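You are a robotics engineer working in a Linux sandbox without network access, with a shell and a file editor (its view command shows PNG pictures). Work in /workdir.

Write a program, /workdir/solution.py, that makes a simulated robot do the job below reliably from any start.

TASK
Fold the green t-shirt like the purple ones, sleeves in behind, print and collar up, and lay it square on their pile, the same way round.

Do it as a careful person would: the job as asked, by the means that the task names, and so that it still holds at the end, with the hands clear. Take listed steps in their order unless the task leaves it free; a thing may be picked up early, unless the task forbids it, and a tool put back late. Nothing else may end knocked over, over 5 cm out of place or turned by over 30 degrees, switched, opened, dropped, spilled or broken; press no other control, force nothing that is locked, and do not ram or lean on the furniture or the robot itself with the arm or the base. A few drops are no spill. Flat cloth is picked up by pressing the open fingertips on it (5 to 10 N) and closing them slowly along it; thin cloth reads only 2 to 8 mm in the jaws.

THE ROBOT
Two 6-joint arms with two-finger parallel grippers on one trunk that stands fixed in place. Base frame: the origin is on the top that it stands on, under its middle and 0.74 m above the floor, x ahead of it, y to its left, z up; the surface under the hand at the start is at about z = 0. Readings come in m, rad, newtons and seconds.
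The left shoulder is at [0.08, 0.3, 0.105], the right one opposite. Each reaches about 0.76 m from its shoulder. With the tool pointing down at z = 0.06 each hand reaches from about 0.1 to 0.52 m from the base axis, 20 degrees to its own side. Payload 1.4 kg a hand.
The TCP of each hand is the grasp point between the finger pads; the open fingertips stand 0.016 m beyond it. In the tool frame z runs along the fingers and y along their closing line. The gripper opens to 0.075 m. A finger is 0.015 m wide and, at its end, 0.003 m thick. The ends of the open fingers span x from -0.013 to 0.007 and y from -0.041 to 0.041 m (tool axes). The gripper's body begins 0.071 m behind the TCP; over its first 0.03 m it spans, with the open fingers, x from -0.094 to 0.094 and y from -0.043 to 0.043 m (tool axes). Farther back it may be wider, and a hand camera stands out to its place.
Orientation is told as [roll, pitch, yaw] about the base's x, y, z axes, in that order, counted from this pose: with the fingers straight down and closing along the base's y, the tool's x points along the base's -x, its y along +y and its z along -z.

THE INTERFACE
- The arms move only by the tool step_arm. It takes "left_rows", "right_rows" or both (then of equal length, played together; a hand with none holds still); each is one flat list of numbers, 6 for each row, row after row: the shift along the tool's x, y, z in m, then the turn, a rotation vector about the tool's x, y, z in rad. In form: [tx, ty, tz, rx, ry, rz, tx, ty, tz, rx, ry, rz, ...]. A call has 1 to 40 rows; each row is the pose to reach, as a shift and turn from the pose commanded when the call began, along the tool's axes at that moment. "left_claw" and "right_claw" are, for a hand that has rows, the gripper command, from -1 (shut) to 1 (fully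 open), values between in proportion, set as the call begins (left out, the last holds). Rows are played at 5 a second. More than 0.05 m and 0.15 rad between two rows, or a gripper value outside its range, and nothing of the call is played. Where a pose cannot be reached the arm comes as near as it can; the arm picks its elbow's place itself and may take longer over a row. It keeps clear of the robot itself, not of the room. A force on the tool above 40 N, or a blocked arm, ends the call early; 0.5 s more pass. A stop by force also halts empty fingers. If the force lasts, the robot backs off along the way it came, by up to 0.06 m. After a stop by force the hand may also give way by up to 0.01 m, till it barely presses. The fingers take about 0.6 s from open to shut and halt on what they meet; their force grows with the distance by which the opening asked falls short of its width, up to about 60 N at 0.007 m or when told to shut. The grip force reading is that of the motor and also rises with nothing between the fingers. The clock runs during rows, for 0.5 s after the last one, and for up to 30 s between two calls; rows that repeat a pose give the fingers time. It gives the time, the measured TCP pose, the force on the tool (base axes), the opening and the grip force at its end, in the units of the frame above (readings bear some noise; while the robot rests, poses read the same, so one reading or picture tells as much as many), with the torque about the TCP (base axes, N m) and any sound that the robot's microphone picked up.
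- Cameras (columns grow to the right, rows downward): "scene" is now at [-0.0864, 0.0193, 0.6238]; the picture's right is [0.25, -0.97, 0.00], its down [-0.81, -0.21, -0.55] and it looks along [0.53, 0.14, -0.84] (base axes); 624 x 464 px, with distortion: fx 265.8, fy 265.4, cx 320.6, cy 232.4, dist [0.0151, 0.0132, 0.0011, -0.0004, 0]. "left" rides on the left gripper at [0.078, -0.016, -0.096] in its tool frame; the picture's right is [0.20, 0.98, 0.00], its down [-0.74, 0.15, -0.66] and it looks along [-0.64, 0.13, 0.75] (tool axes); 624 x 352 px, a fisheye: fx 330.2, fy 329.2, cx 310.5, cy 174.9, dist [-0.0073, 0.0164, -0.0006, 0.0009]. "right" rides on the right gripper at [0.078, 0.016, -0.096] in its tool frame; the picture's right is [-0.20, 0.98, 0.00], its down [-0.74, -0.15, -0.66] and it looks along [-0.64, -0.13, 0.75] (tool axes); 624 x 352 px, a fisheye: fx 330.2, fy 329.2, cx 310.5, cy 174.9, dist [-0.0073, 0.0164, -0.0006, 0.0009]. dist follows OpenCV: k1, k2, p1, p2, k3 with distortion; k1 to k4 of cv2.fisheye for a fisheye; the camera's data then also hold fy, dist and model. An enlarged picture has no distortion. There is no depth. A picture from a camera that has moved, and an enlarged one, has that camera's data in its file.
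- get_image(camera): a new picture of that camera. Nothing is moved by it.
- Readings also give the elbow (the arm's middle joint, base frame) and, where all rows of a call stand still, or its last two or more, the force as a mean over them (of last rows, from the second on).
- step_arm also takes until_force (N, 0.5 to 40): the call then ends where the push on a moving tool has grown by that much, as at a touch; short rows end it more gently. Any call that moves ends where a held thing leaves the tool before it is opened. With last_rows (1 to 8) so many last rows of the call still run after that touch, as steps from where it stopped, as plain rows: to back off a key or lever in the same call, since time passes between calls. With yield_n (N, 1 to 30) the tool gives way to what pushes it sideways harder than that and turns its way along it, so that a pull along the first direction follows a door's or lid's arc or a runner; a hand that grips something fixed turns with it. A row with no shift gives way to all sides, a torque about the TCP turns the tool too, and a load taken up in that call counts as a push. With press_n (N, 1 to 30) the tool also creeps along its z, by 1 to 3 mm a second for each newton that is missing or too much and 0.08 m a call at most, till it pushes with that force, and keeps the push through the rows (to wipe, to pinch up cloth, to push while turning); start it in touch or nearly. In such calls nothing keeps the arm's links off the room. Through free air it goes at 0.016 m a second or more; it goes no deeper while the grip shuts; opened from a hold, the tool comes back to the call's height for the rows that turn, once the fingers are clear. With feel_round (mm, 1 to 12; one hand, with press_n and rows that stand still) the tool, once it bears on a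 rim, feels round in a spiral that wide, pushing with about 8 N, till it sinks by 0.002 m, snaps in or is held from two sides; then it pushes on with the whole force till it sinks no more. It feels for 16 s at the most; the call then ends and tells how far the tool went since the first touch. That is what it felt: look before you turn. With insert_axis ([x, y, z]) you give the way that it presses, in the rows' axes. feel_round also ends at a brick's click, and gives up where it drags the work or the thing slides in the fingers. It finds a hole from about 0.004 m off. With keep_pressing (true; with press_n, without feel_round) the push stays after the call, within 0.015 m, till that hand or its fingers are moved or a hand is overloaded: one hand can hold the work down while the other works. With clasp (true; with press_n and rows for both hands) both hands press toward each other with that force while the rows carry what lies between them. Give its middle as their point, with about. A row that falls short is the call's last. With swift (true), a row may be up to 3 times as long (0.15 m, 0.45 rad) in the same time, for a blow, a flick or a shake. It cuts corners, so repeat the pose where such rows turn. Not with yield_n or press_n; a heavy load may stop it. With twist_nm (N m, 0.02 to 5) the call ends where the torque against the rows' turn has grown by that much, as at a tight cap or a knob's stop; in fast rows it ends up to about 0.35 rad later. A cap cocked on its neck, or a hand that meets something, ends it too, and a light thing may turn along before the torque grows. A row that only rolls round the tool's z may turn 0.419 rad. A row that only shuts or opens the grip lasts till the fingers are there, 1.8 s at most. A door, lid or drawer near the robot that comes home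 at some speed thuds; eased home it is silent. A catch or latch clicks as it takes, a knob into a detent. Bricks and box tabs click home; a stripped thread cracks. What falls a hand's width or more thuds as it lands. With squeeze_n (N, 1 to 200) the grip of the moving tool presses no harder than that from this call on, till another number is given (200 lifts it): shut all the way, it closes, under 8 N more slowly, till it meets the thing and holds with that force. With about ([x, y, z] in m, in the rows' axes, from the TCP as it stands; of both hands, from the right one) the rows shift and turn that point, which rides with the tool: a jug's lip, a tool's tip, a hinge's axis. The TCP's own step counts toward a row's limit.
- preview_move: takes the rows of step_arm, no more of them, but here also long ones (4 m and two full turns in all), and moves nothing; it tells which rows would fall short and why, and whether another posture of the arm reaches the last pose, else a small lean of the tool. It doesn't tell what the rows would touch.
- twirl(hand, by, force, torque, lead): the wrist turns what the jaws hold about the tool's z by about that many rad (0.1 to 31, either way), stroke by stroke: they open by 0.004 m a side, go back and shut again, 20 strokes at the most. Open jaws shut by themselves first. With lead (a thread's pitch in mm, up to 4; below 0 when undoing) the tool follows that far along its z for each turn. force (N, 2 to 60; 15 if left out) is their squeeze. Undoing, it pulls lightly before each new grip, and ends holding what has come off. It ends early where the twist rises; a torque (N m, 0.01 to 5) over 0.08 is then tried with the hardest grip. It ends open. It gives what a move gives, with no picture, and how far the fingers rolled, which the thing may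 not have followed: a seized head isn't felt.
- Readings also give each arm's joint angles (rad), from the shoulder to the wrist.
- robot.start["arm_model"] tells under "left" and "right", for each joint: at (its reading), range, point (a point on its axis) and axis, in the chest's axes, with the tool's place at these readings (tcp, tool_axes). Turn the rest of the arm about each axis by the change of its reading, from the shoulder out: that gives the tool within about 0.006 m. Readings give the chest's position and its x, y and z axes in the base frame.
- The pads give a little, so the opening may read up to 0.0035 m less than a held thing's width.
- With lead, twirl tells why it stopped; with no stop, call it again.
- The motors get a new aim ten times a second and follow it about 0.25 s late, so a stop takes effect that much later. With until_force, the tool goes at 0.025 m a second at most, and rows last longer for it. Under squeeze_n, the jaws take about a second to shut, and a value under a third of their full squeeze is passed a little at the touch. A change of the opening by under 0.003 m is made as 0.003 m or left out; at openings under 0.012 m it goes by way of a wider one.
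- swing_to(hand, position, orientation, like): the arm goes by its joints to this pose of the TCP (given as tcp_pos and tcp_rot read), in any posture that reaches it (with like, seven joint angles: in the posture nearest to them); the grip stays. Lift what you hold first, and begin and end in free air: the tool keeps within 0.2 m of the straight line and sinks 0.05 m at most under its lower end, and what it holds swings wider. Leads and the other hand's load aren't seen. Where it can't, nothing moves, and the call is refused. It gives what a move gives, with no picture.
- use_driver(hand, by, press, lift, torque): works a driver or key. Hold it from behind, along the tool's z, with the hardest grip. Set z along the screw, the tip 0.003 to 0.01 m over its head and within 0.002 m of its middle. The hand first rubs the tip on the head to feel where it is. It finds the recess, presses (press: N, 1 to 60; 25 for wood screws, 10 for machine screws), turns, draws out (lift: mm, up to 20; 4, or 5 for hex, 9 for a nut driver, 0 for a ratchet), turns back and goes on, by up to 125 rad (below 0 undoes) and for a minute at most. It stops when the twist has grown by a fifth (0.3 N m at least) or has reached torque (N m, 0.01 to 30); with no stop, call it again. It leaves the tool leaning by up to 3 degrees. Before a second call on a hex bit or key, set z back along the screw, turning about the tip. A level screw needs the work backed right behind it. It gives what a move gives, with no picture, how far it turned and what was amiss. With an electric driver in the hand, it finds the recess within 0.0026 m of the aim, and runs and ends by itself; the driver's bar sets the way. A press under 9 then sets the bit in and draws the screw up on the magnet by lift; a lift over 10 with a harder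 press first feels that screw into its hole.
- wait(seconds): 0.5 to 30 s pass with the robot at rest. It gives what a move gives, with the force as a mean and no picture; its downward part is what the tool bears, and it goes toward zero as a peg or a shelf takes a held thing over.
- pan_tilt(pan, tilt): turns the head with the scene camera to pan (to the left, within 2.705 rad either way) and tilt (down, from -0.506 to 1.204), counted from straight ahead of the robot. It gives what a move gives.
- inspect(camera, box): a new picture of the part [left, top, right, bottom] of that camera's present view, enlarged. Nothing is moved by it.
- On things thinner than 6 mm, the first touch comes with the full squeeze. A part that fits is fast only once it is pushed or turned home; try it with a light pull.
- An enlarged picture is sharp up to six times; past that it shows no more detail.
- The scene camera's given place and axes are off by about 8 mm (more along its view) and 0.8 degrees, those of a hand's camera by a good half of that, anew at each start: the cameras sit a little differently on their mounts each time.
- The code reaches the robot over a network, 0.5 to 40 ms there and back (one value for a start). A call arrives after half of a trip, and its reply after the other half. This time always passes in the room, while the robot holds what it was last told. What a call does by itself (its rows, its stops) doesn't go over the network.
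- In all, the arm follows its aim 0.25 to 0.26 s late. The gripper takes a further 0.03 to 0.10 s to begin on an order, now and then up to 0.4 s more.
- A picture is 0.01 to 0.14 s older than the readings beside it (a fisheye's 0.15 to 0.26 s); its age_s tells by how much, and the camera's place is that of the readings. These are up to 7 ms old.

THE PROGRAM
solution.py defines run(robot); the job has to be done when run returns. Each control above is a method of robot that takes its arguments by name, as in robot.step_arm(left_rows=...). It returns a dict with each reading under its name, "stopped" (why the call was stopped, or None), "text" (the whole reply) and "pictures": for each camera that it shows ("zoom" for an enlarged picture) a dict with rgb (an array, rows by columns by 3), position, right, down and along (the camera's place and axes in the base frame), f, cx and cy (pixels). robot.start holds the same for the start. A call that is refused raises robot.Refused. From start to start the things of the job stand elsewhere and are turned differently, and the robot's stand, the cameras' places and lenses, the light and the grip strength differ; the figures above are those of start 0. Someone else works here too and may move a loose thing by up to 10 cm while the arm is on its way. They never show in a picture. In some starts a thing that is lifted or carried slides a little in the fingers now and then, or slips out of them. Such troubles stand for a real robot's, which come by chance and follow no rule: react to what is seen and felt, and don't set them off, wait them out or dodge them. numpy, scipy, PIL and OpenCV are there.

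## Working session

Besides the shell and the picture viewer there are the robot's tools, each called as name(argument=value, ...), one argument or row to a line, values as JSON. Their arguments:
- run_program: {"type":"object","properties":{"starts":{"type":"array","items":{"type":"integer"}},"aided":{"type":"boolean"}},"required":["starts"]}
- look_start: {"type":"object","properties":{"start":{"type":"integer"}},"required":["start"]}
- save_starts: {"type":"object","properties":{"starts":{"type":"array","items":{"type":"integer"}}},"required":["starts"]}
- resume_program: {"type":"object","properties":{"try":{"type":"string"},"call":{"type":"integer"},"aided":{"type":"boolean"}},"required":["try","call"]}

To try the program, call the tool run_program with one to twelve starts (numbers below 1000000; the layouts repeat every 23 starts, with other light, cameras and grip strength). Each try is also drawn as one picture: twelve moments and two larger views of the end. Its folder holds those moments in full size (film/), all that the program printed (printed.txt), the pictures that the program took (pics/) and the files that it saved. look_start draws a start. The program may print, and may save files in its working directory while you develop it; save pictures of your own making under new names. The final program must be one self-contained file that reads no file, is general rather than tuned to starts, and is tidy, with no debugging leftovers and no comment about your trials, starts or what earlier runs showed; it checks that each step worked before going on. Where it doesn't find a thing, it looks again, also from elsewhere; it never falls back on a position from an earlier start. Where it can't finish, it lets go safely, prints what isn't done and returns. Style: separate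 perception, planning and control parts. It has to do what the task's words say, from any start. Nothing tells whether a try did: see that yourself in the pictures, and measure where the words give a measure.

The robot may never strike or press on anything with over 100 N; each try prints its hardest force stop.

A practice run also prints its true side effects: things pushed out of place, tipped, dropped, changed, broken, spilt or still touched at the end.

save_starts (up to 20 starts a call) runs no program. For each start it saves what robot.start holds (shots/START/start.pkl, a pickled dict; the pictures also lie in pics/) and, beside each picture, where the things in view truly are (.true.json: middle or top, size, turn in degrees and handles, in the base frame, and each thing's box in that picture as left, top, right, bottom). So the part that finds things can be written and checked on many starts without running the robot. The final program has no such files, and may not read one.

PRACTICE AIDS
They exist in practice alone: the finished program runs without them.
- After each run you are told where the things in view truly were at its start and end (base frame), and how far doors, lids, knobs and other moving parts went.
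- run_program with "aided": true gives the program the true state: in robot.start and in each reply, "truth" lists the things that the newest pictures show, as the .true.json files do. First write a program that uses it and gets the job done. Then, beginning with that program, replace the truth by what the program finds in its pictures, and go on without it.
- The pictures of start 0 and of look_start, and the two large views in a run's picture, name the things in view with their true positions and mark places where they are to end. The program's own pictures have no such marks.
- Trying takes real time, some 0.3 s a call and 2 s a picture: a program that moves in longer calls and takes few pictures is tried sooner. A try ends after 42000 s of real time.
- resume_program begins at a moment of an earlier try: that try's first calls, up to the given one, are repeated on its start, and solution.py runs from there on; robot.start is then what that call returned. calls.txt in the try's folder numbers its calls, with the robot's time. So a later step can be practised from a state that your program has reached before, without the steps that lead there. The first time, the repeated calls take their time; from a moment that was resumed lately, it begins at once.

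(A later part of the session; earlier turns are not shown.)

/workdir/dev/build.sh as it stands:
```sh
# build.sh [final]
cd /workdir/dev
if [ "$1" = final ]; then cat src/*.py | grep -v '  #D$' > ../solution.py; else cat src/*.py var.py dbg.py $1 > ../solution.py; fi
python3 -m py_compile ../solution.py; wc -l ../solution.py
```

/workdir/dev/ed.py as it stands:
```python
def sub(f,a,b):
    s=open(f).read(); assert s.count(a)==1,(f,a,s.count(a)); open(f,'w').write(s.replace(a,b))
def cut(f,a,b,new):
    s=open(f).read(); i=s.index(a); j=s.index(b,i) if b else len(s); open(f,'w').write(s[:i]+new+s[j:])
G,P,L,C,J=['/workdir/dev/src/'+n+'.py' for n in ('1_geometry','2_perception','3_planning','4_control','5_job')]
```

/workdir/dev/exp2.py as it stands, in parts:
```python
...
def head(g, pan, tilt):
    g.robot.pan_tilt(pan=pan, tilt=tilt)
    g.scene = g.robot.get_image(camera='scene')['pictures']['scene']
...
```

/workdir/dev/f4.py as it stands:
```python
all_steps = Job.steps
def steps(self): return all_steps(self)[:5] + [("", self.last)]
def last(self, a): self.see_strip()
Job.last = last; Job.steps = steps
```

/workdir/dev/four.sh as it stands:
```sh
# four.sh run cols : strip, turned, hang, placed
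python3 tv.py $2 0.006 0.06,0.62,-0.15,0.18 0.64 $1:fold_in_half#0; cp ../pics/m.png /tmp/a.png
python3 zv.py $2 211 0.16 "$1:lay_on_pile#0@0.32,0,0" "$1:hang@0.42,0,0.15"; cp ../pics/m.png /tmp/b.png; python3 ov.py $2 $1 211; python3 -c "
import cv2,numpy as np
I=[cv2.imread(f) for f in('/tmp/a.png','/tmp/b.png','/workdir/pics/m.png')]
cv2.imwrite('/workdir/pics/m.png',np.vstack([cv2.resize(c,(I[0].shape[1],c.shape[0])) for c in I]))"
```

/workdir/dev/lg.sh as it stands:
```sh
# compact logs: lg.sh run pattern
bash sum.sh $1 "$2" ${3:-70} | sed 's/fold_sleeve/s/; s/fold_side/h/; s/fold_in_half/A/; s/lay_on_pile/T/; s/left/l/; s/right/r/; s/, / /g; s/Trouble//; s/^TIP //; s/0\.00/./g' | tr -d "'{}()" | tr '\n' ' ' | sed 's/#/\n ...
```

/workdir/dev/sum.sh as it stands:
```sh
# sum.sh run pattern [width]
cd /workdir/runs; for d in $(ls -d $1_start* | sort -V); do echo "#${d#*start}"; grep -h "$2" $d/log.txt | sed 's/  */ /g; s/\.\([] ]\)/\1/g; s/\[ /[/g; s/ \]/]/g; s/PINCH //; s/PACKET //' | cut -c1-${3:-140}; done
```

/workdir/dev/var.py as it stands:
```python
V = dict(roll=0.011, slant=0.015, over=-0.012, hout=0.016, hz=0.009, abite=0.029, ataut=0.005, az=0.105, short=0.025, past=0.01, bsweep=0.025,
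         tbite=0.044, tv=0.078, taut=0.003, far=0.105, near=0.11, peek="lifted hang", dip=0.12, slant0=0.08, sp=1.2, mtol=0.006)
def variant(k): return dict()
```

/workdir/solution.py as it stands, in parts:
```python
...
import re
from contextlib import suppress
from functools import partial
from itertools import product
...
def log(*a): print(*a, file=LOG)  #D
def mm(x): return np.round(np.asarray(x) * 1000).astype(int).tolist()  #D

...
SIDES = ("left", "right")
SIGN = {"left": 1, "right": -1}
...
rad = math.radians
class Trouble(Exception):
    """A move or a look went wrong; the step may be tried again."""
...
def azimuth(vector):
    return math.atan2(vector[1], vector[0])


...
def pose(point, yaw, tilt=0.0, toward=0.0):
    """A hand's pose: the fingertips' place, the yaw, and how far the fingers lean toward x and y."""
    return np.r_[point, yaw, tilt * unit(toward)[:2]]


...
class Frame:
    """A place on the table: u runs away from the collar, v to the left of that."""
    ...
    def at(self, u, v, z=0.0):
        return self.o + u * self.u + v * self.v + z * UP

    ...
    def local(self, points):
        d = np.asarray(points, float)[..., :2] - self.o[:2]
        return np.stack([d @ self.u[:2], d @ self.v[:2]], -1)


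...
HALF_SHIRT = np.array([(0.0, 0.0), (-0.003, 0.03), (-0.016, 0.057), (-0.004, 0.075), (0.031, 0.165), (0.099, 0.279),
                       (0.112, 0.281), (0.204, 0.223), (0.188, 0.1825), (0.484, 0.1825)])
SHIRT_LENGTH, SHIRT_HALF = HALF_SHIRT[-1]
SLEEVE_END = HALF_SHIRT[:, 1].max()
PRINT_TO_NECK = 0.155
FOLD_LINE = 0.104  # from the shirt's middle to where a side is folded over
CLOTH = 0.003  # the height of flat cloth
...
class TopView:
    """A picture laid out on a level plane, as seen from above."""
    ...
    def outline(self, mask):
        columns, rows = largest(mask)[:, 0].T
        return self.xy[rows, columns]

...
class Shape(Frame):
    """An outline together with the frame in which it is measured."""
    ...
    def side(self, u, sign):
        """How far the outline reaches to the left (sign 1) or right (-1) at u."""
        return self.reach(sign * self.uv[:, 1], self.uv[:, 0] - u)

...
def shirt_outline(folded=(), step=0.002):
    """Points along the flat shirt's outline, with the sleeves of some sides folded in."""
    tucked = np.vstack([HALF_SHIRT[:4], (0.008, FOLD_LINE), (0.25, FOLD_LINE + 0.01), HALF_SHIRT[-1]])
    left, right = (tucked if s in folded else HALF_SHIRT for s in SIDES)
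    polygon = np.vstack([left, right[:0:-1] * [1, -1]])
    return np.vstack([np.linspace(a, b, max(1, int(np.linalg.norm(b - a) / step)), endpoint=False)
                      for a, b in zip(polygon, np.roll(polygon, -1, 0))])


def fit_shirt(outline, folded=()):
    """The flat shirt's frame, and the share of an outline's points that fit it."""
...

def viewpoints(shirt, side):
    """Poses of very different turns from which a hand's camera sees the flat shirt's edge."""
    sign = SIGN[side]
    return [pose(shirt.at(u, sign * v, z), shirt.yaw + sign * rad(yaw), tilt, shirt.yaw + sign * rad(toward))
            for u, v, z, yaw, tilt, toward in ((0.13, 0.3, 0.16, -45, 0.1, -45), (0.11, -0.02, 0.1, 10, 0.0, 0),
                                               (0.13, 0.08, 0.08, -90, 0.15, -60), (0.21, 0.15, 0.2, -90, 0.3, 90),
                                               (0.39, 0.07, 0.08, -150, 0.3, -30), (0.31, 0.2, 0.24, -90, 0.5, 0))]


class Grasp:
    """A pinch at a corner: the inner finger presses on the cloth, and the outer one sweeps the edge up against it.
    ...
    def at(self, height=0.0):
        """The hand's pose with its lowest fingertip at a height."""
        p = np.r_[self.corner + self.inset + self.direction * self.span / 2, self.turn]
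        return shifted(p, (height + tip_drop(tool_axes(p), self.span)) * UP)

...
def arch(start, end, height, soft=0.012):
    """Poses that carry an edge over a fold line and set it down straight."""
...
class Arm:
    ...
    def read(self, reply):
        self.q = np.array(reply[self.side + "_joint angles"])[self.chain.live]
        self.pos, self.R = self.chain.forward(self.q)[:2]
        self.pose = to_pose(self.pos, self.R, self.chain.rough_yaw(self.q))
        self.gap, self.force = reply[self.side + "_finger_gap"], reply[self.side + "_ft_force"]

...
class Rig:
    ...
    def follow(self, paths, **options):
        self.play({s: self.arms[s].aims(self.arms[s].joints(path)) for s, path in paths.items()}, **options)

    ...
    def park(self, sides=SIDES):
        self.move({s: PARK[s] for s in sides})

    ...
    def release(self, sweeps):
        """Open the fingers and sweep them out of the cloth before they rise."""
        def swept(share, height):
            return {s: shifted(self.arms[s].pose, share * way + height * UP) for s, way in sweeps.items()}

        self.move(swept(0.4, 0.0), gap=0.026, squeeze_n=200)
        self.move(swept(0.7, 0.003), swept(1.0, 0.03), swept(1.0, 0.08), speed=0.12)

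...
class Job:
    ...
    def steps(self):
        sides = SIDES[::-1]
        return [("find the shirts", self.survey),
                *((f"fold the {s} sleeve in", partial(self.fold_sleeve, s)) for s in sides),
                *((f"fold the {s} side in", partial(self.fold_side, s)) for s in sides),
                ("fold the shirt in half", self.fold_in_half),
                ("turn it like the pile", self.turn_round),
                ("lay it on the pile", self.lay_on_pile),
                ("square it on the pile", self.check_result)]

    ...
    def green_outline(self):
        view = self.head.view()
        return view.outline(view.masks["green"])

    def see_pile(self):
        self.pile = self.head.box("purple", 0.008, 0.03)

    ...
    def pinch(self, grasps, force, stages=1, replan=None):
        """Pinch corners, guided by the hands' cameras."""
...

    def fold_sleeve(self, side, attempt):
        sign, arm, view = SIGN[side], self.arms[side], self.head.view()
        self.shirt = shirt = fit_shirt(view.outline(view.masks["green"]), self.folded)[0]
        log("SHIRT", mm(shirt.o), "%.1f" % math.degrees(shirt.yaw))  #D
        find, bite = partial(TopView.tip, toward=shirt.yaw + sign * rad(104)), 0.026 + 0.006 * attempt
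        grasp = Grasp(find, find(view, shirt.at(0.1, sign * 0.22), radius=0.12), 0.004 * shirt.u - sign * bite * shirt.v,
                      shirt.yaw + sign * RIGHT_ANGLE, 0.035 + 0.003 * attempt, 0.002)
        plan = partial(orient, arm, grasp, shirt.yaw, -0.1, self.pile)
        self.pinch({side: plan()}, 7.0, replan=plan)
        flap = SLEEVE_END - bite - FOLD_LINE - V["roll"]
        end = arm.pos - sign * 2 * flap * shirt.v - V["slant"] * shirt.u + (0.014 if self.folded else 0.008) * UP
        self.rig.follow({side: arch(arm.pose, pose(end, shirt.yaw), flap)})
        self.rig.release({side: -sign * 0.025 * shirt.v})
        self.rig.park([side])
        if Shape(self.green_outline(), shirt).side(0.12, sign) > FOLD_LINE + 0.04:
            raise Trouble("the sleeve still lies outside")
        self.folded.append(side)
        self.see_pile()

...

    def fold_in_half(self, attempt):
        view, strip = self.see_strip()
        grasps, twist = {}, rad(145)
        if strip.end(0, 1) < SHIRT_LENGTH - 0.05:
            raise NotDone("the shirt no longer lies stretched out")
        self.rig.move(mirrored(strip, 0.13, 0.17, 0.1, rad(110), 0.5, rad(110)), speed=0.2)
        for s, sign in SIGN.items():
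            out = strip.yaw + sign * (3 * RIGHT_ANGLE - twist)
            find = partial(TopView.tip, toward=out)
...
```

View /workdir/pics/m.png

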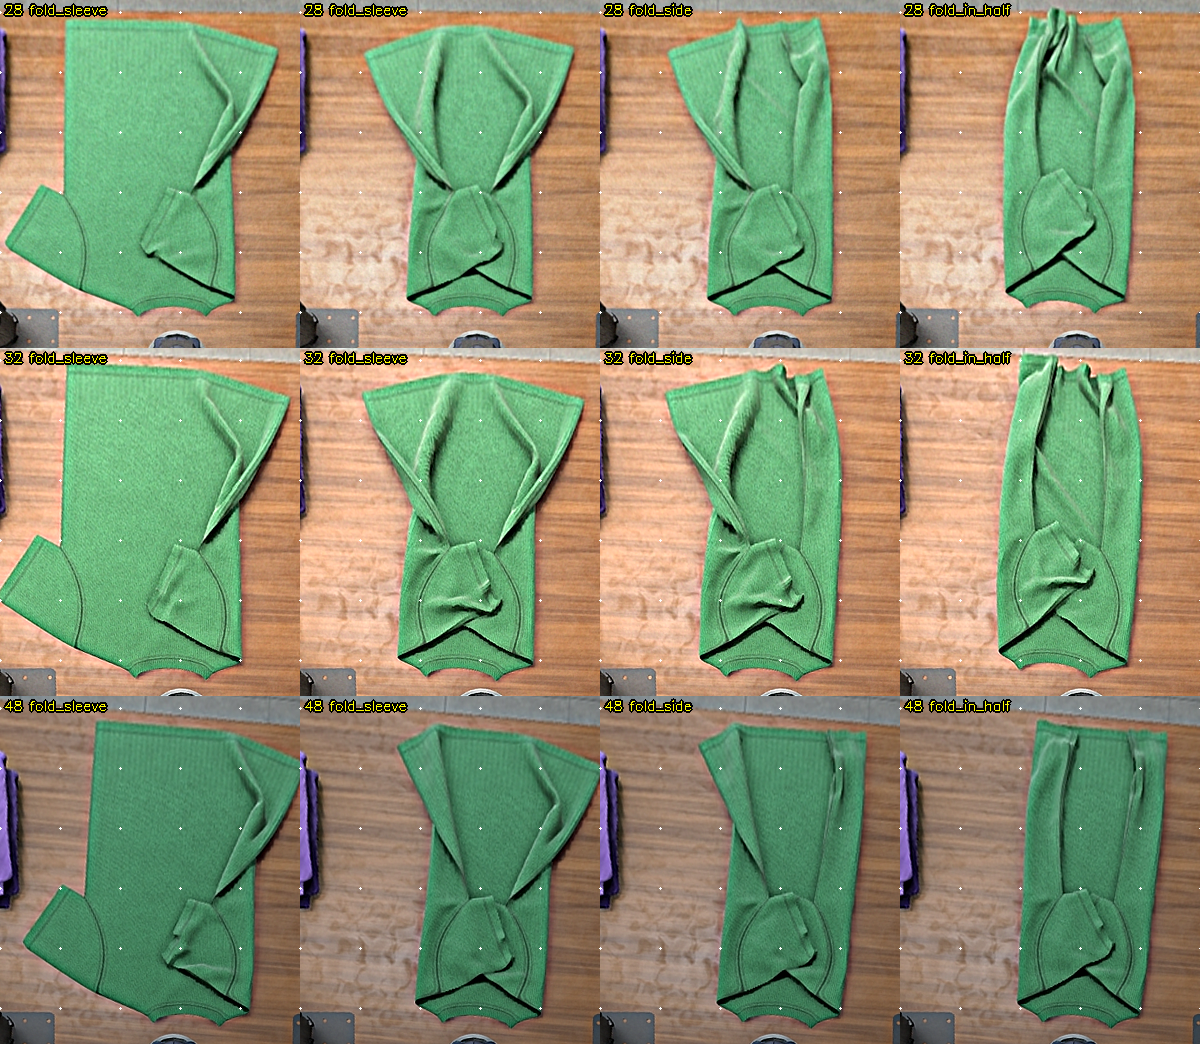

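```bash
cd /workdir/dev; cp -r src old/src039; cp var.py old/var039.py; python3 - <<'E'
from ed import *
sub(P,'''SLEEVE_END = HALF_SHIRT[:, 1].max()
''','')
sub(P,"FOLD_LINE = 0.104 ","FOLD_LINE = 0.101 ")
cut(P,'''    """Points along the flat shirt's outline, with''','''    polygon = np.vstack([left''','''    """Points along the flat shirt's outline; a side is named once with its hem's corner folded in, twice with its sleeve too."""
    hem = (SHIRT_LENGTH, FOLD_LINE)
    stages = HALF_SHIRT, np.vstack([HALF_SHIRT[:-1], hem]), np.vstack([HALF_SHIRT[:4], (0.008, FOLD_LINE), hem])
    left, right = (stages[folded.count(s)] for s in SIDES)
''')
sub(G,"from contextlib import suppress\n","from collections import namedtuple\nfrom contextlib import suppress\n")
sub(L,'''

def viewpoints(''','''
# A flap is folded over a crease that meets the hem at FOLD_LINE and leans outward from there. It is pinched a little
# aside of its corner, which lies at (u, v) and points toward an angle, and it is let go at a height above the table.
Flap = namedtuple("Flap", "name lean u v toward aside tilt roll height")
FLAPS = (Flap("hem corner", rad(15), 0.478, 0.177, rad(45), -0.011, 0.25, V["hroll"], V["hz"]),
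         Flap("sleeve", 0.0, 0.106, 0.275, rad(104), 0.004, -0.05, V["roll"], 0.008))


def viewpoints(''')
cut(J,'''                *((f"fold the {s} sleeve in"''','''                ("fold the shirt in half"''','''                *((f"fold the {s} {flap.name} in", partial(self.fold_flap, flap, s)) for flap in FLAPS for s in SIDES[::-1]),
''')
sub(J,'''        sides = SIDES[::-1]
        return [("find''','''        return [("find''')
cut(J,"    def fold_sleeve(","    def fold_in_half(",'''    def fold_flap(self, flap, side, attempt):
        sign, arm, view = SIGN[side], self.arms[side], self.head.view()
        self.shirt = shirt = fit_shirt(view.outline(view.masks["green"]), self.folded)[0]
        log("SHIRT", mm(shirt.o), "%.1f" % math.degrees(shirt.yaw))  #D
        crease = Frame(shirt.at(SHIRT_LENGTH, sign * (FOLD_LINE + flap.roll)), shirt.yaw - sign * flap.lean)
        corner, outward, bite = shirt.at(flap.u, sign * flap.v), sign * crease.v, 0.026 + 0.006 * attempt
        find = partial(TopView.tip, toward=shirt.yaw + sign * flap.toward)
        grasp = Grasp(find, find(view, corner - 0.04 * outward, radius=0.11), flap.aside * crease.u - bite * outward,
                      azimuth(outward), 0.035 + 0.003 * attempt, 0.002)
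        plan = partial(orient, arm, grasp, crease.yaw, flap.tilt, self.pile)
        self.pinch({side: plan()}, 7.0, replan=plan)
        u, v = crease.local(corner + arm.pos - grasp.corner)
        log("HELD", side, mm(shirt.local(grasp.corner)), mm([u, v]))  #D
        end = crease.at(u, -v, arm.pos[2] + flap.height + 0.006 * (len(self.folded) == 3))
        self.rig.follow({side: arch(arm.pose, pose(end, crease.yaw, flap.tilt + 0.05, shirt.yaw), abs(v) * V["arch"])})
        log("LAIDF", mm(crease.local(arm.pos)), mm(arm.pos[2] - end[2]))  #D
        self.rig.release({side: -0.028 * outward})
        self.rig.park([side])
        if Shape(self.green_outline(), crease).side(min(u, -0.05), sign) > 0.03:
            raise Trouble(f"the {flap.name} still lies outside")
        self.folded.append(side)
        self.see_pile()

''')
s=open('var.py').read().replace("roll=0.011, slant=0.015, over=-0.012, hout=0.016,","roll=0.004, hroll=0.004, arch=0.95,"); open('var.py','w').write(s)
open('build.sh','w').write('''# build.sh [final]
cd /workdir/dev
if [ "$1" = final ]; then cat src/*.py | grep -v '  #D$' > ../solution.py; else cat var.py src/*.py dbg.py $1 > ../solution.py; fi
python3 -m py_compile ../solution.py; wc -l ../solution.py
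''')
E
bash build.sh f4.py
```

```text
1167 ../solution.py
```

run_program(
  starts=[28,32,45,48],
  aided=true,
)

```text
start 28: the program ran to its end; ended at 137 s after 122 calls; force stops 0; side effects: none; picture: runs/040_start28/film.png
truly, at the start (base frame, m): green t-shirt middle [0.325, 0.017, 0.002], its own corners (two of the hem, then the upper outer ends) [[0.585, 0.199, 0.002], [0.584, -0.166, 0.003], [0.197, -0.257, 0.003], [0.198, 0.292, 0.003]], the middle of its top edge [0.101, 0.018, 0.002], 100% lying open; folded purple t-shirt middle [0.461, 0.394, 0.031], turned 88.0 degrees; folded purple t-shirt middle [0.455, 0.388, 0.01], turned 86.0 degrees
truly, at the end (base frame, m): green t-shirt middle [0.332, 0.018, 0.007], its own corners (two of the hem, then the upper outer ends) [[0.55, 0.049, 0.013], [0.523, -0.016, 0.016], [0.224, 0.083, 0.013], [0.213, -0.047, 0.016]], the middle of its top edge [0.113, 0.026, 0.002], 53% lying open; folded purple t-shirt middle [0.461, 0.394, 0.031], turned 88.0 degrees; folded purple t-shirt middle [0.455, 0.388, 0.01], turned 86.0 degrees
The green shirt lies folded on the pile.

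start 32: the program ran to its end; ended at 137 s after 121 calls; force stops 0; side effects: none; picture: runs/040_start32/film.png
truly, at the start (base frame, m): green t-shirt middle [0.317, 0.012, 0.002], its own corners (two of the hem, then the upper outer ends) [[0.586, 0.18, 0.002], [0.567, -0.184, 0.003], [0.176, -0.255, 0.003], [0.205, 0.293, 0.003]], the middle of its top edge [0.094, 0.024, 0.002], 100% lying open; folded purple t-shirt middle [0.444, 0.38, 0.031], turned 89.0 degrees; folded purple t-shirt middle [0.439, 0.374, 0.01], turned 87.0 degrees
truly, at the end (base frame, m): green t-shirt middle [0.33, 0.009, 0.007], its own corners (two of the hem, then the upper outer ends) [[0.561, 0.038, 0.01], [0.532, -0.044, 0.014], [0.222, 0.082, 0.013], [0.214, -0.047, 0.017]], the middle of its top edge [0.111, 0.029, 0.002], 53% lying open; folded purple t-shirt middle [0.444, 0.38, 0.031], turned 89.0 degrees; folded purple t-shirt middle [0.439, 0.374, 0.01], turned 87.0 degrees
The green shirt lies folded on the pile.

start 45: the program ran to its end; ended at 136 s after 119 calls; force stops 0; side effects: none; picture: runs/040_start45/film.png
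truly, at the start (base frame, m): green t-shirt middle [0.322, 0.038, 0.002], its own corners (two of the hem, then the upper outer ends) [[0.576, 0.229, 0.002], [0.588, -0.136, 0.003], [0.204, -0.241, 0.003], [0.186, 0.308, 0.003]], the middle of its top edge [0.099, 0.03, 0.002], 100% lying open; folded purple t-shirt middle [0.407, 0.423, 0.031], turned 93.0 degrees; folded purple t-shirt middle [0.402, 0.417, 0.01], turned 91.0 degrees
truly, at the end (base frame, m): green t-shirt middle [0.33, 0.04, 0.007], its own corners (two of the hem, then the upper outer ends) [[0.541, 0.088, 0.009], [0.538, 0.013, 0.015], [0.218, 0.091, 0.017], [0.221, -0.029, 0.022]], the middle of its top edge [0.109, 0.039, 0.002], 52% lying open; folded purple t-shirt middle [0.407, 0.423, 0.031], turned 93.0 degrees; folded purple t-shirt middle [0.402, 0.417, 0.01], turned 91.0 degrees
The green shirt lies folded on the pile.

start 48: the program ran to its end; ended at 134 s after 122 calls; force stops 0; side effects: none; picture: runs/040_start48/film.png
truly, at the start (base frame, m): green t-shirt middle [0.317, -0.022, 0.002], its own corners (two of the hem, then the upper outer ends) [[0.589, 0.14, 0.002], [0.562, -0.223, 0.003], [0.169, -0.286, 0.003], [0.211, 0.261, 0.003]], the middle of its top edge [0.093, -0.005, 0.002], 100% lying open; folded purple t-shirt middle [0.393, 0.363, 0.031], turned 89.0 degrees; folded purple t-shirt middle [0.387, 0.357, 0.01], turned 86.0 degrees
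truly, at the end (base frame, m): green t-shirt middle [0.319, -0.023, 0.008], its own corners (two of the hem, then the upper outer ends) [[0.533, 0.007, 0.012], [0.521, -0.089, 0.017], [0.208, 0.065, 0.014], [0.202, -0.083, 0.018]], the middle of its top edge [0.098, -0.003, 0.002], 52% lying open; folded purple t-shirt middle [0.393, 0.363, 0.031], turned 89.0 degrees; folded purple t-shirt middle [0.387, 0.357, 0.01], turned 86.0 degrees
The green shirt lies folded on the pile.
```

```bash
cd /workdir/dev; python3 tv.py 4 0.006 0.06,0.62,-0.22,0.25 0.66 "040:fold_flap#1" "040:fold_flap#3" "040:last"; bash lg.sh 040 "^STRIP\|^HELD\|^LAIDF\|^FAIL" 120
```

```text
#28 HELD r [491 -178] [-39 -48] LAIDF [-40 49] 6 HELD l [478 178] [-36 47] LAIDF [-31 -50] 9 HELD r [111 -276] [-380 -148] LAIDF [-378 149] 4 HELD l [104 269] [-375 151] LAIDF [-376 -151] 1 STRIP last [93 93 96 96 97 98 102 100 105 99 114 96 110 82] 
#32 HELD r [481 -177] [-40 -47] LAIDF [-43 48] -4 HELD l [472 173] [-39 50] LAIDF [-35 -52] 7 HELD r [106 -275] [-376 -154] LAIDF [-377 155] 4 HELD l [115 273] [-375 154] LAIDF [-374 -153] 1 STRIP last [94 93 96 96 98 98 104 100 106 99 115 97 118 90] 
#45 HELD r [485 -175] [-43 -47] LAIDF [-38 50] 13 HELD l [477 175] [-34 51] LAIDF [-35 -50] 4 HELD r [110 -279] [-380 -148] LAIDF [-378 149] 5 HELD l [101 274] [-376 154] LAIDF [-376 -154] 3 STRIP last [88 90 93 93 96 96 100 99 105 101 108 102 105 93] 
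#48 HELD r [481 -177] [-44 -46] LAIDF [-46 47] 3 HELD l [482 176] [-42 47] LAIDF [-40 -48] 10 HELD r [108 -279] [-380 -152] LAIDF [-385 151] 1 HELD l [98 266] [-378 156] LAIDF [-379 -155] 2 STRIP last [89 88 92 93 94 95 98 95 100 101 102 101 102 101] 
```

View /workdir/pics/m.png

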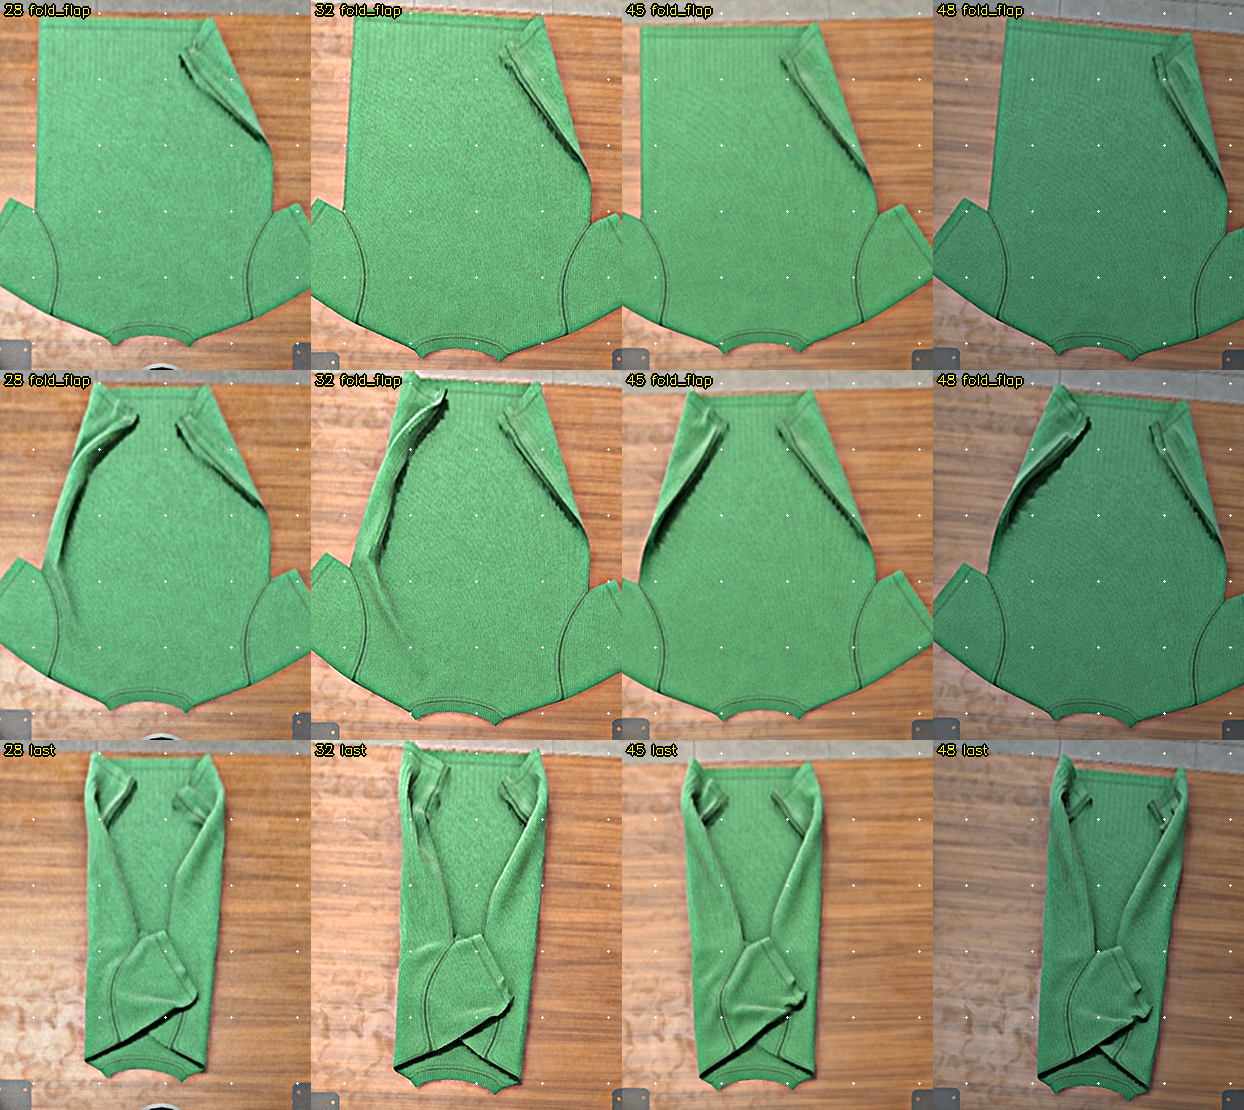

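```bash
cd /workdir/dev; grep -h "^LOOK last" ../runs/040_*/log.txt | sed 's/.*top/top/' | cut -c1-30; grep -h -m1 "^LOOK fold_in" ../runs/039_*/log.txt | sed 's/.*top/top/' | cut -c1-30; python3 - <<'E'
from ed import *
sub(J,"end = crease.at(u, -v, arm.pos[2] + flap.height + 0.006 * (len(self.folded) == 3))\n","end = crease.at(u, -v, arm.pos[2] + flap.height + 0.006 * (len(self.folded) == 3)) + np.clip(grasp.corner - corner, -0.012, 0.012)\n")
sub(J,"sign * (FOLD_LINE + flap.roll))","sign * (FOLD_LINE + flap.roll[side]))")
s=open('var.py').read().replace("roll=0.004, hroll=0.004,","roll=dict(left=0.013, right=0.013), hroll=dict(left=0.002, right=0.008),"); open('var.py','w').write(s)
E
bash build.sh
```

```text
top 0.038 open 0.53 centre [0.
top 0.033 open 0.53 centre [0.
top 0.037 open 0.52 centre [0.
top 0.042 open 0.52 centre [0.
top 0.037 open 0.53 centre [0.
top 0.03 open 0.55 centre [0.3
top 0.027 open 0.57 centre [0.
top 0.025 open 0.55 centre [0.
top 0.03 open 0.57 centre [0.3
top 0.027 open 0.58 centre [0.
1163 ../solution.py
```

run_program(
  starts=[28,32,45,48],
  aided=true,
)

```text
start 28: the program ran to its end; ended at 276 s after 215 calls; force stops 0; side effects: none; picture: runs/041_start28/film.png
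truly, at the start (base frame, m): green t-shirt middle [0.325, 0.017, 0.002], its own corners (two of the hem, then the upper outer ends) [[0.585, 0.199, 0.002], [0.584, -0.166, 0.003], [0.197, -0.257, 0.003], [0.198, 0.292, 0.003]], the middle of its top edge [0.101, 0.018, 0.002], 100% lying open; folded purple t-shirt middle [0.461, 0.394, 0.031], turned 88.0 degrees; folded purple t-shirt middle [0.455, 0.388, 0.01], turned 86.0 degrees
truly, at the end (base frame, m): green t-shirt middle [0.476, 0.388, 0.053], its own corners (two of the hem, then the upper outer ends) [[0.393, 0.364, 0.05], [0.395, 0.429, 0.052], [0.459, 0.373, 0.046], [0.515, 0.346, 0.046]], the middle of its top edge [0.361, 0.41, 0.049], 29% lying open; folded purple t-shirt middle [0.459, 0.394, 0.031], turned 88.0 degrees; folded purple t-shirt middle [0.453, 0.387, 0.01], turned 86.0 degrees
Not done: square it on the pile (its corners lie up to 2.2 cm off the pile's, and cloth sticks out by 1.3 cm).

start 32: the program ran to its end; ended at 275 s after 221 calls; force stops 0; side effects: none; picture: runs/041_start32/film.png
truly, at the start (base frame, m): green t-shirt middle [0.317, 0.012, 0.002], its own corners (two of the hem, then the upper outer ends) [[0.586, 0.18, 0.002], [0.567, -0.184, 0.003], [0.176, -0.255, 0.003], [0.205, 0.293, 0.003]], the middle of its top edge [0.094, 0.024, 0.002], 100% lying open; folded purple t-shirt middle [0.444, 0.38, 0.031], turned 89.0 degrees; folded purple t-shirt middle [0.439, 0.374, 0.01], turned 87.0 degrees
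truly, at the end (base frame, m): green t-shirt middle [0.448, 0.375, 0.058], its own corners (two of the hem, then the upper outer ends) [[0.364, 0.355, 0.057], [0.373, 0.411, 0.052], [0.425, 0.356, 0.048], [0.483, 0.346, 0.053]], the middle of its top edge [0.333, 0.374, 0.043], 26% lying open; folded purple t-shirt middle [0.444, 0.38, 0.031], turned 89.0 degrees; folded purple t-shirt middle [0.439, 0.374, 0.01], turned 87.0 degrees
Not done: square it on the pile (its corners lie up to 2.0 cm off the pile's, and cloth sticks out by 1.8 cm).

start 45: the program ran to its end; ended at 262 s after 207 calls; force stops 0; side effects: none; picture: runs/041_start45/film.png
truly, at the start (base frame, m): green t-shirt middle [0.322, 0.038, 0.002], its own corners (two of the hem, then the upper outer ends) [[0.576, 0.229, 0.002], [0.588, -0.136, 0.003], [0.204, -0.241, 0.003], [0.186, 0.308, 0.003]], the middle of its top edge [0.099, 0.03, 0.002], 100% lying open; folded purple t-shirt middle [0.407, 0.423, 0.031], turned 93.0 degrees; folded purple t-shirt middle [0.402, 0.417, 0.01], turned 91.0 degrees
truly, at the end (base frame, m): green t-shirt middle [0.415, 0.426, 0.055], its own corners (two of the hem, then the upper outer ends) [[0.328, 0.387, 0.058], [0.351, 0.466, 0.05], [0.416, 0.419, 0.047], [0.455, 0.393, 0.05]], the middle of its top edge [0.305, 0.419, 0.046], 28% lying open; folded purple t-shirt middle [0.406, 0.422, 0.031], turned 93.0 degrees; folded purple t-shirt middle [0.4, 0.416, 0.01], turned 91.0 degrees
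Not done: square it on the pile (its corners lie up to 2.2 cm off the pile's, and cloth sticks out by 1.5 cm).

start 48: the program ran to its end; ended at 270 s after 216 calls; force stops 0; side effects: none; picture: runs/041_start48/film.png
truly, at the start (base frame, m): green t-shirt middle [0.317, -0.022, 0.002], its own corners (two of the hem, then the upper outer ends) [[0.589, 0.14, 0.002], [0.562, -0.223, 0.003], [0.169, -0.286, 0.003], [0.211, 0.261, 0.003]], the middle of its top edge [0.093, -0.005, 0.002], 100% lying open; folded purple t-shirt middle [0.393, 0.363, 0.031], turned 89.0 degrees; folded purple t-shirt middle [0.387, 0.357, 0.01], turned 86.0 degrees
truly, at the end (base frame, m): green t-shirt middle [0.408, 0.365, 0.054], its own corners (two of the hem, then the upper outer ends) [[0.322, 0.344, 0.053], [0.319, 0.415, 0.05], [0.402, 0.336, 0.057], [0.454, 0.32, 0.046]], the middle of its top edge [0.285, 0.368, 0.047], 28% lying open; folded purple t-shirt middle [0.393, 0.363, 0.031], turned 89.0 degrees; folded purple t-shirt middle [0.387, 0.357, 0.01], turned 86.0 degrees
The green shirt lies folded on the pile.
```

```bash
cd /workdir/dev; bash four.sh 041 4;  bash lg.sh 041 "^PINCH lay\|^FAIL.*Trou\|^LIFTED\|^SLANT\|^RESULT\|^HEMV\|^DRAPED\|^STRIP fold_in\|^BOX green" 120; grep -h "^LOOK check" ../runs/041_*/log.txt ../runs/039_*/log.txt | sed 's/.*top/top/' | cut -c1-30
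```

```text
#28 STRIP A [102 102 106 105 107 107 114 110 118 112 124 111 111 90] BOX green [491 11] yaw 174.3 [219 230] out 8 logo [31 -4] BOX green [491 12] yaw 174.3 [219 230] out 8 logo [31 -4] BOX green [335 -3] yaw -90.9 [225 237] out 9 logo [37 2] BOX green [329 -6] yaw -1.7 [231 225] out 10 logo [44 8] BOX green [329 -6] yaw -1.8 [232 225] out 10 logo [44 7] HEMV r 98 108 T [.55] moved [23] HEMV l 89 114 T [.81] moved [21] LIFTED 49 SLANT -120 DRAPED slant 80 ends [124 113 116] mid [-13 -7 -6] hands -2 DRAPED slant 34 ends [120 111 115] mid [-13 -4 -1] hands -2 BOX green [486 401] yaw -6.9 [227 241] out 13 logo [39 -2] RESULT [6 1] -2.4 [227 241] off 22 out 13 
#32 STRIP A [101 101 105 105 105 107 112 109 119 110 121 111 108 91] BOX green [466 4] yaw 175.1 [221 230] out 11 logo [30 -3] BOX green [466 4] yaw 174.9 [221 230] out 11 logo [30 -3] BOX green [334 -4] yaw -92.4 [227 229] out 11 logo [32 4] BOX green [329 -5] yaw -2.1 [231 223] out 12 logo [41 3] BOX green [329 -5] yaw -2.0 [230 222] out 12 logo [41 3] HEMV r 82 108 T [.36] moved [23] HEMV l 86 103 T [.54] moved [22] LIFTED 48 SLANT 67 BOX green [440 393] yaw 0.0 [246 217] out 18 logo [52 4] RESULT [10 -1] 2.5 [246 217] off 20 out 18 
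#45 STRIP A [100 99 104 104 105 108 112 109 117 116 122 119 107 97] BOX green [476 48] yaw -178.6 [218 237] out 12 logo [30 -8] BOX green [476 48] yaw -178.6 [218 237] out 12 logo [30 -8] BOX green [336 -5] yaw -91.0 [224 234] out 18 logo [38 2] BOX green [333 0] yaw -4.8 [227 227] out 7 logo [44 -2] BOX green [333 0] yaw -4.8 [227 227] out 7 logo [44 -2] HEMV r 99 109 T [.64] moved [20] HEMV l 84 102 T [.68] moved [21] LIFTED 50 SLANT 16 DRAPED slant 80 ends [112 116 120] mid [-10 2 4] hands -1 BOX green [419 442] yaw 3.4 [225 239] out 15 logo [47 11] RESULT [6 2] 3.0 [225 239] off 22 out 15 
#48 STRIP A [98 97 101 102 102 103 104 103 108 108 109 108 101 104] BOX green [461 -33] yaw 173.7 [221 220] out 12 logo [34 -5] BOX green [460 -33] yaw 173.6 [221 220] out 12 logo [34 -5] BOX green [333 1] yaw -94.0 [227 220] out 7 logo [41 -3] BOX green [330 2] yaw -3.8 [231 211] out 7 logo [52 -5] BOX green [330 2] yaw -3.8 [231 212] out 7 logo [52 -5] HEMV r 91 103 T [.56] moved [22] HEMV l 96 106 T [.66] moved [23] LIFTED 46 SLANT -45 DRAPED slant 80 ends [119 123 127] mid [7 8 11] hands -2 DRAPED slant 142 ends [122 122 122] mid [2 2 3] hands -3 BOX green [406 382] yaw -4.1 [235 222] out 10 logo [43 4] RESULT [8 5] -0.2 [235 222] off 11 out 10 
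top 0.078 open 0.29 centre [0.
top 0.089 open 0.26 centre [0.
top 0.079 open 0.28 centre [0.
top 0.079 open 0.28 centre [0.
top 0.084 open 0.29 centre [0.
top 0.079 open 0.29 centre [0.
top 0.081 open 0.27 centre [0.
top 0.072 open 0.3 centre [0.4
top 0.073 open 0.3 centre [0.3
```

View /workdir/pics/m.png

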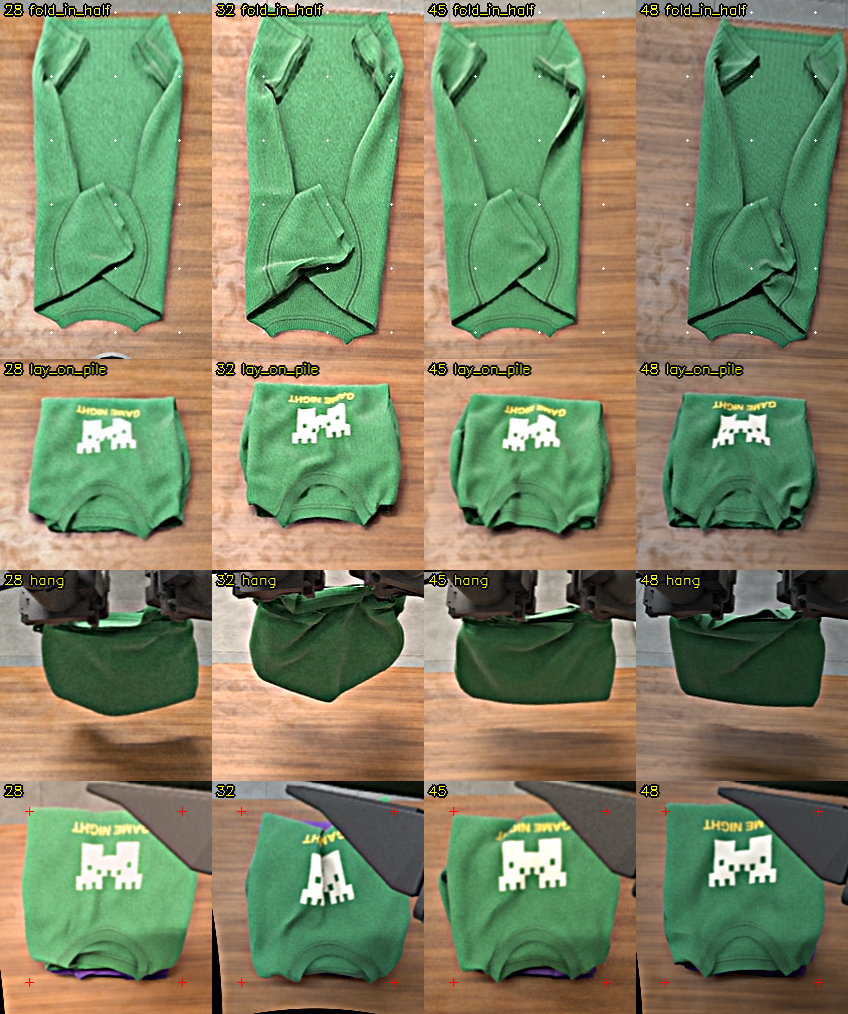

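```bash
cd /workdir/dev; python3 - <<'E'
from ed import *
sub(J,"end = crease.at(u, -v,","end = crease.at(u + flap.pull[side], -v,")
sub(L,'tilt roll height")','tilt roll pull height")')
sub(L,'V["hroll"],','V["hroll"], V["hpull"],')
sub(L,'V["roll"],','V["roll"], V["pull"],')
s=open('var.py').read().replace("roll=dict(left=0.013, right=0.013), hroll=dict(left=0.002, right=0.008),","roll=dict(left=0.013, right=0.013), hroll=dict(left=0.001, right=0.009), hpull=dict(left=0.003, right=0.012), pull=dict(left=-0.02, right=-0.014),"); open('var.py','w').write(s)
E
bash build.sh
```

```text
1163 ../solution.py
```

run_program(
  starts=[28,32,45,48],
  aided=true,
)

```text
start 28: the program ran to its end; ended at 271 s after 210 calls; force stops 0; side effects: none; picture: runs/042_start28/film.png
truly, at the start (base frame, m): green t-shirt middle [0.325, 0.017, 0.002], its own corners (two of the hem, then the upper outer ends) [[0.585, 0.199, 0.002], [0.584, -0.166, 0.003], [0.197, -0.257, 0.003], [0.198, 0.292, 0.003]], the middle of its top edge [0.101, 0.018, 0.002], 100% lying open; folded purple t-shirt middle [0.461, 0.394, 0.031], turned 88.0 degrees; folded purple t-shirt middle [0.455, 0.388, 0.01], turned 86.0 degrees
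truly, at the end (base frame, m): green t-shirt middle [0.48, 0.393, 0.054], its own corners (two of the hem, then the upper outer ends) [[0.374, 0.363, 0.054], [0.393, 0.436, 0.052], [0.467, 0.393, 0.046], [0.513, 0.374, 0.046]], the middle of its top edge [0.362, 0.397, 0.048], 29% lying open; folded purple t-shirt middle [0.459, 0.394, 0.031], turned 88.0 degrees; folded purple t-shirt middle [0.454, 0.388, 0.01], turned 86.0 degrees
The green shirt lies folded on the pile.

start 32: the program ran to its end; ended at 274 s after 216 calls; force stops 0; side effects: none; picture: runs/042_start32/film.png
truly, at the start (base frame, m): green t-shirt middle [0.317, 0.012, 0.002], its own corners (two of the hem, then the upper outer ends) [[0.586, 0.18, 0.002], [0.567, -0.184, 0.003], [0.176, -0.255, 0.003], [0.205, 0.293, 0.003]], the middle of its top edge [0.094, 0.024, 0.002], 100% lying open; folded purple t-shirt middle [0.444, 0.38, 0.031], turned 89.0 degrees; folded purple t-shirt middle [0.439, 0.374, 0.01], turned 87.0 degrees
truly, at the end (base frame, m): green t-shirt middle [0.453, 0.384, 0.053], its own corners (two of the hem, then the upper outer ends) [[0.339, 0.349, 0.05], [0.368, 0.44, 0.051], [0.426, 0.364, 0.05], [0.478, 0.343, 0.046]], the middle of its top edge [0.333, 0.381, 0.045], 29% lying open; folded purple t-shirt middle [0.444, 0.38, 0.031], turned 89.0 degrees; folded purple t-shirt middle [0.438, 0.374, 0.01], turned 87.0 degrees
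The green shirt lies folded on the pile.

start 45: the program ran to its end; ended at 264 s after 207 calls; force stops 0; side effects: none; picture: runs/042_start45/film.png
truly, at the start (base frame, m): green t-shirt middle [0.322, 0.038, 0.002], its own corners (two of the hem, then the upper outer ends) [[0.576, 0.229, 0.002], [0.588, -0.136, 0.003], [0.204, -0.241, 0.003], [0.186, 0.308, 0.003]], the middle of its top edge [0.099, 0.03, 0.002], 100% lying open; folded purple t-shirt middle [0.407, 0.423, 0.031], turned 93.0 degrees; folded purple t-shirt middle [0.402, 0.417, 0.01], turned 91.0 degrees
truly, at the end (base frame, m): green t-shirt middle [0.409, 0.425, 0.056], its own corners (two of the hem, then the upper outer ends) [[0.322, 0.383, 0.05], [0.323, 0.473, 0.053], [0.394, 0.418, 0.064], [0.433, 0.416, 0.046]], the middle of its top edge [0.292, 0.43, 0.043], 28% lying open; folded purple t-shirt middle [0.407, 0.423, 0.031], turned 93.0 degrees; folded purple t-shirt middle [0.402, 0.417, 0.01], turned 91.0 degrees
Not done: square it on the pile (its corners lie up to 2.2 cm off the pile's, and cloth sticks out by 1.8 cm).

start 48: the program ran to its end; ended at 261 s after 208 calls; force stops 0; side effects: none; picture: runs/042_start48/film.png
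truly, at the start (base frame, m): green t-shirt middle [0.317, -0.022, 0.002], its own corners (two of the hem, then the upper outer ends) [[0.589, 0.14, 0.002], [0.562, -0.223, 0.003], [0.169, -0.286, 0.003], [0.211, 0.261, 0.003]], the middle of its top edge [0.093, -0.005, 0.002], 100% lying open; folded purple t-shirt middle [0.393, 0.363, 0.031], turned 89.0 degrees; folded purple t-shirt middle [0.387, 0.357, 0.01], turned 86.0 degrees
truly, at the end (base frame, m): green t-shirt middle [0.401, 0.363, 0.056], its own corners (two of the hem, then the upper outer ends) [[0.295, 0.324, 0.058], [0.329, 0.406, 0.05], [0.369, 0.318, 0.064], [0.435, 0.36, 0.046]], the middle of its top edge [0.281, 0.356, 0.045], 27% lying open; folded purple t-shirt middle [0.393, 0.363, 0.031], turned 89.0 degrees; folded purple t-shirt middle [0.387, 0.357, 0.01], turned 86.0 degrees
The green shirt lies folded on the pile.
```

```bash
cd /workdir/dev; cat > rep.sh <<'E'
bash four.sh $1 $2;  bash lg.sh $1 "^PINCH lay\|^FAIL.*Trou\|^LIFTED\|^RESULT\|^HEMV\|^DRAPED\|^STRIP fold_in$3" 120; grep -h "^LOOK check" ../runs/$1_*/log.txt | sed 's/.*top//' | cut -c1-6 | tr -d '\n'
E
bash rep.sh 042 4
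```

```text
#28 STRIP A [105 104 104 104 101 102 104 101 104 99 107 94 104 93] HEMV r 98 107 T [.52] moved [20] HEMV l 94 109 T [.56] moved [24] LIFTED 50 DRAPED slant 80 ends [119 129 136] mid [3 13 13] hands -2 DRAPED slant 164 ends [126 128 129] mid [-2 4 3] hands -1 RESULT [15 5] -1.1 [230 222] off 19 out 12 
#32 STRIP A [106 105 104 105 102 103 105 101 104 101 110 99 104 96] HEMV r 96 114 T [.78] moved [18] HEMV l 102 109 T [.84] moved [20] LIFTED 48 DRAPED slant 80 ends [115 127 134] mid [5 16 18] hands -3 DRAPED slant 199 ends [124 125 123] mid [-2 4 4] hands -2 RESULT [7 5] -0.3 [240 231] off 17 out 11 
#45 STRIP A [102 102 102 102 101 102 103 101 105 104 101 101 100 100] HEMV r 101 112 T [.55] moved [22] HEMV l 97 110 T [.62] moved [21] LIFTED 47 DRAPED slant 80 ends [111 110 114] mid [3 2 1] hands -1 RESULT [-3 6] -3.8 [226 228] off 22 out 18 
#48 STRIP A [100 102 100 100 98 98 97 98 98 96 98 94 100 92] HEMV r 97 106 T [.49] moved [20] HEMV l 96 106 T [.46] moved [20] LIFTED 40 DRAPED slant 80 ends [115 113 119] mid [4 5 6] hands -4 RESULT [3 4] 2.3 [233 210] off 9 out 8 
 0.076 0.081 0.085 0.081
```

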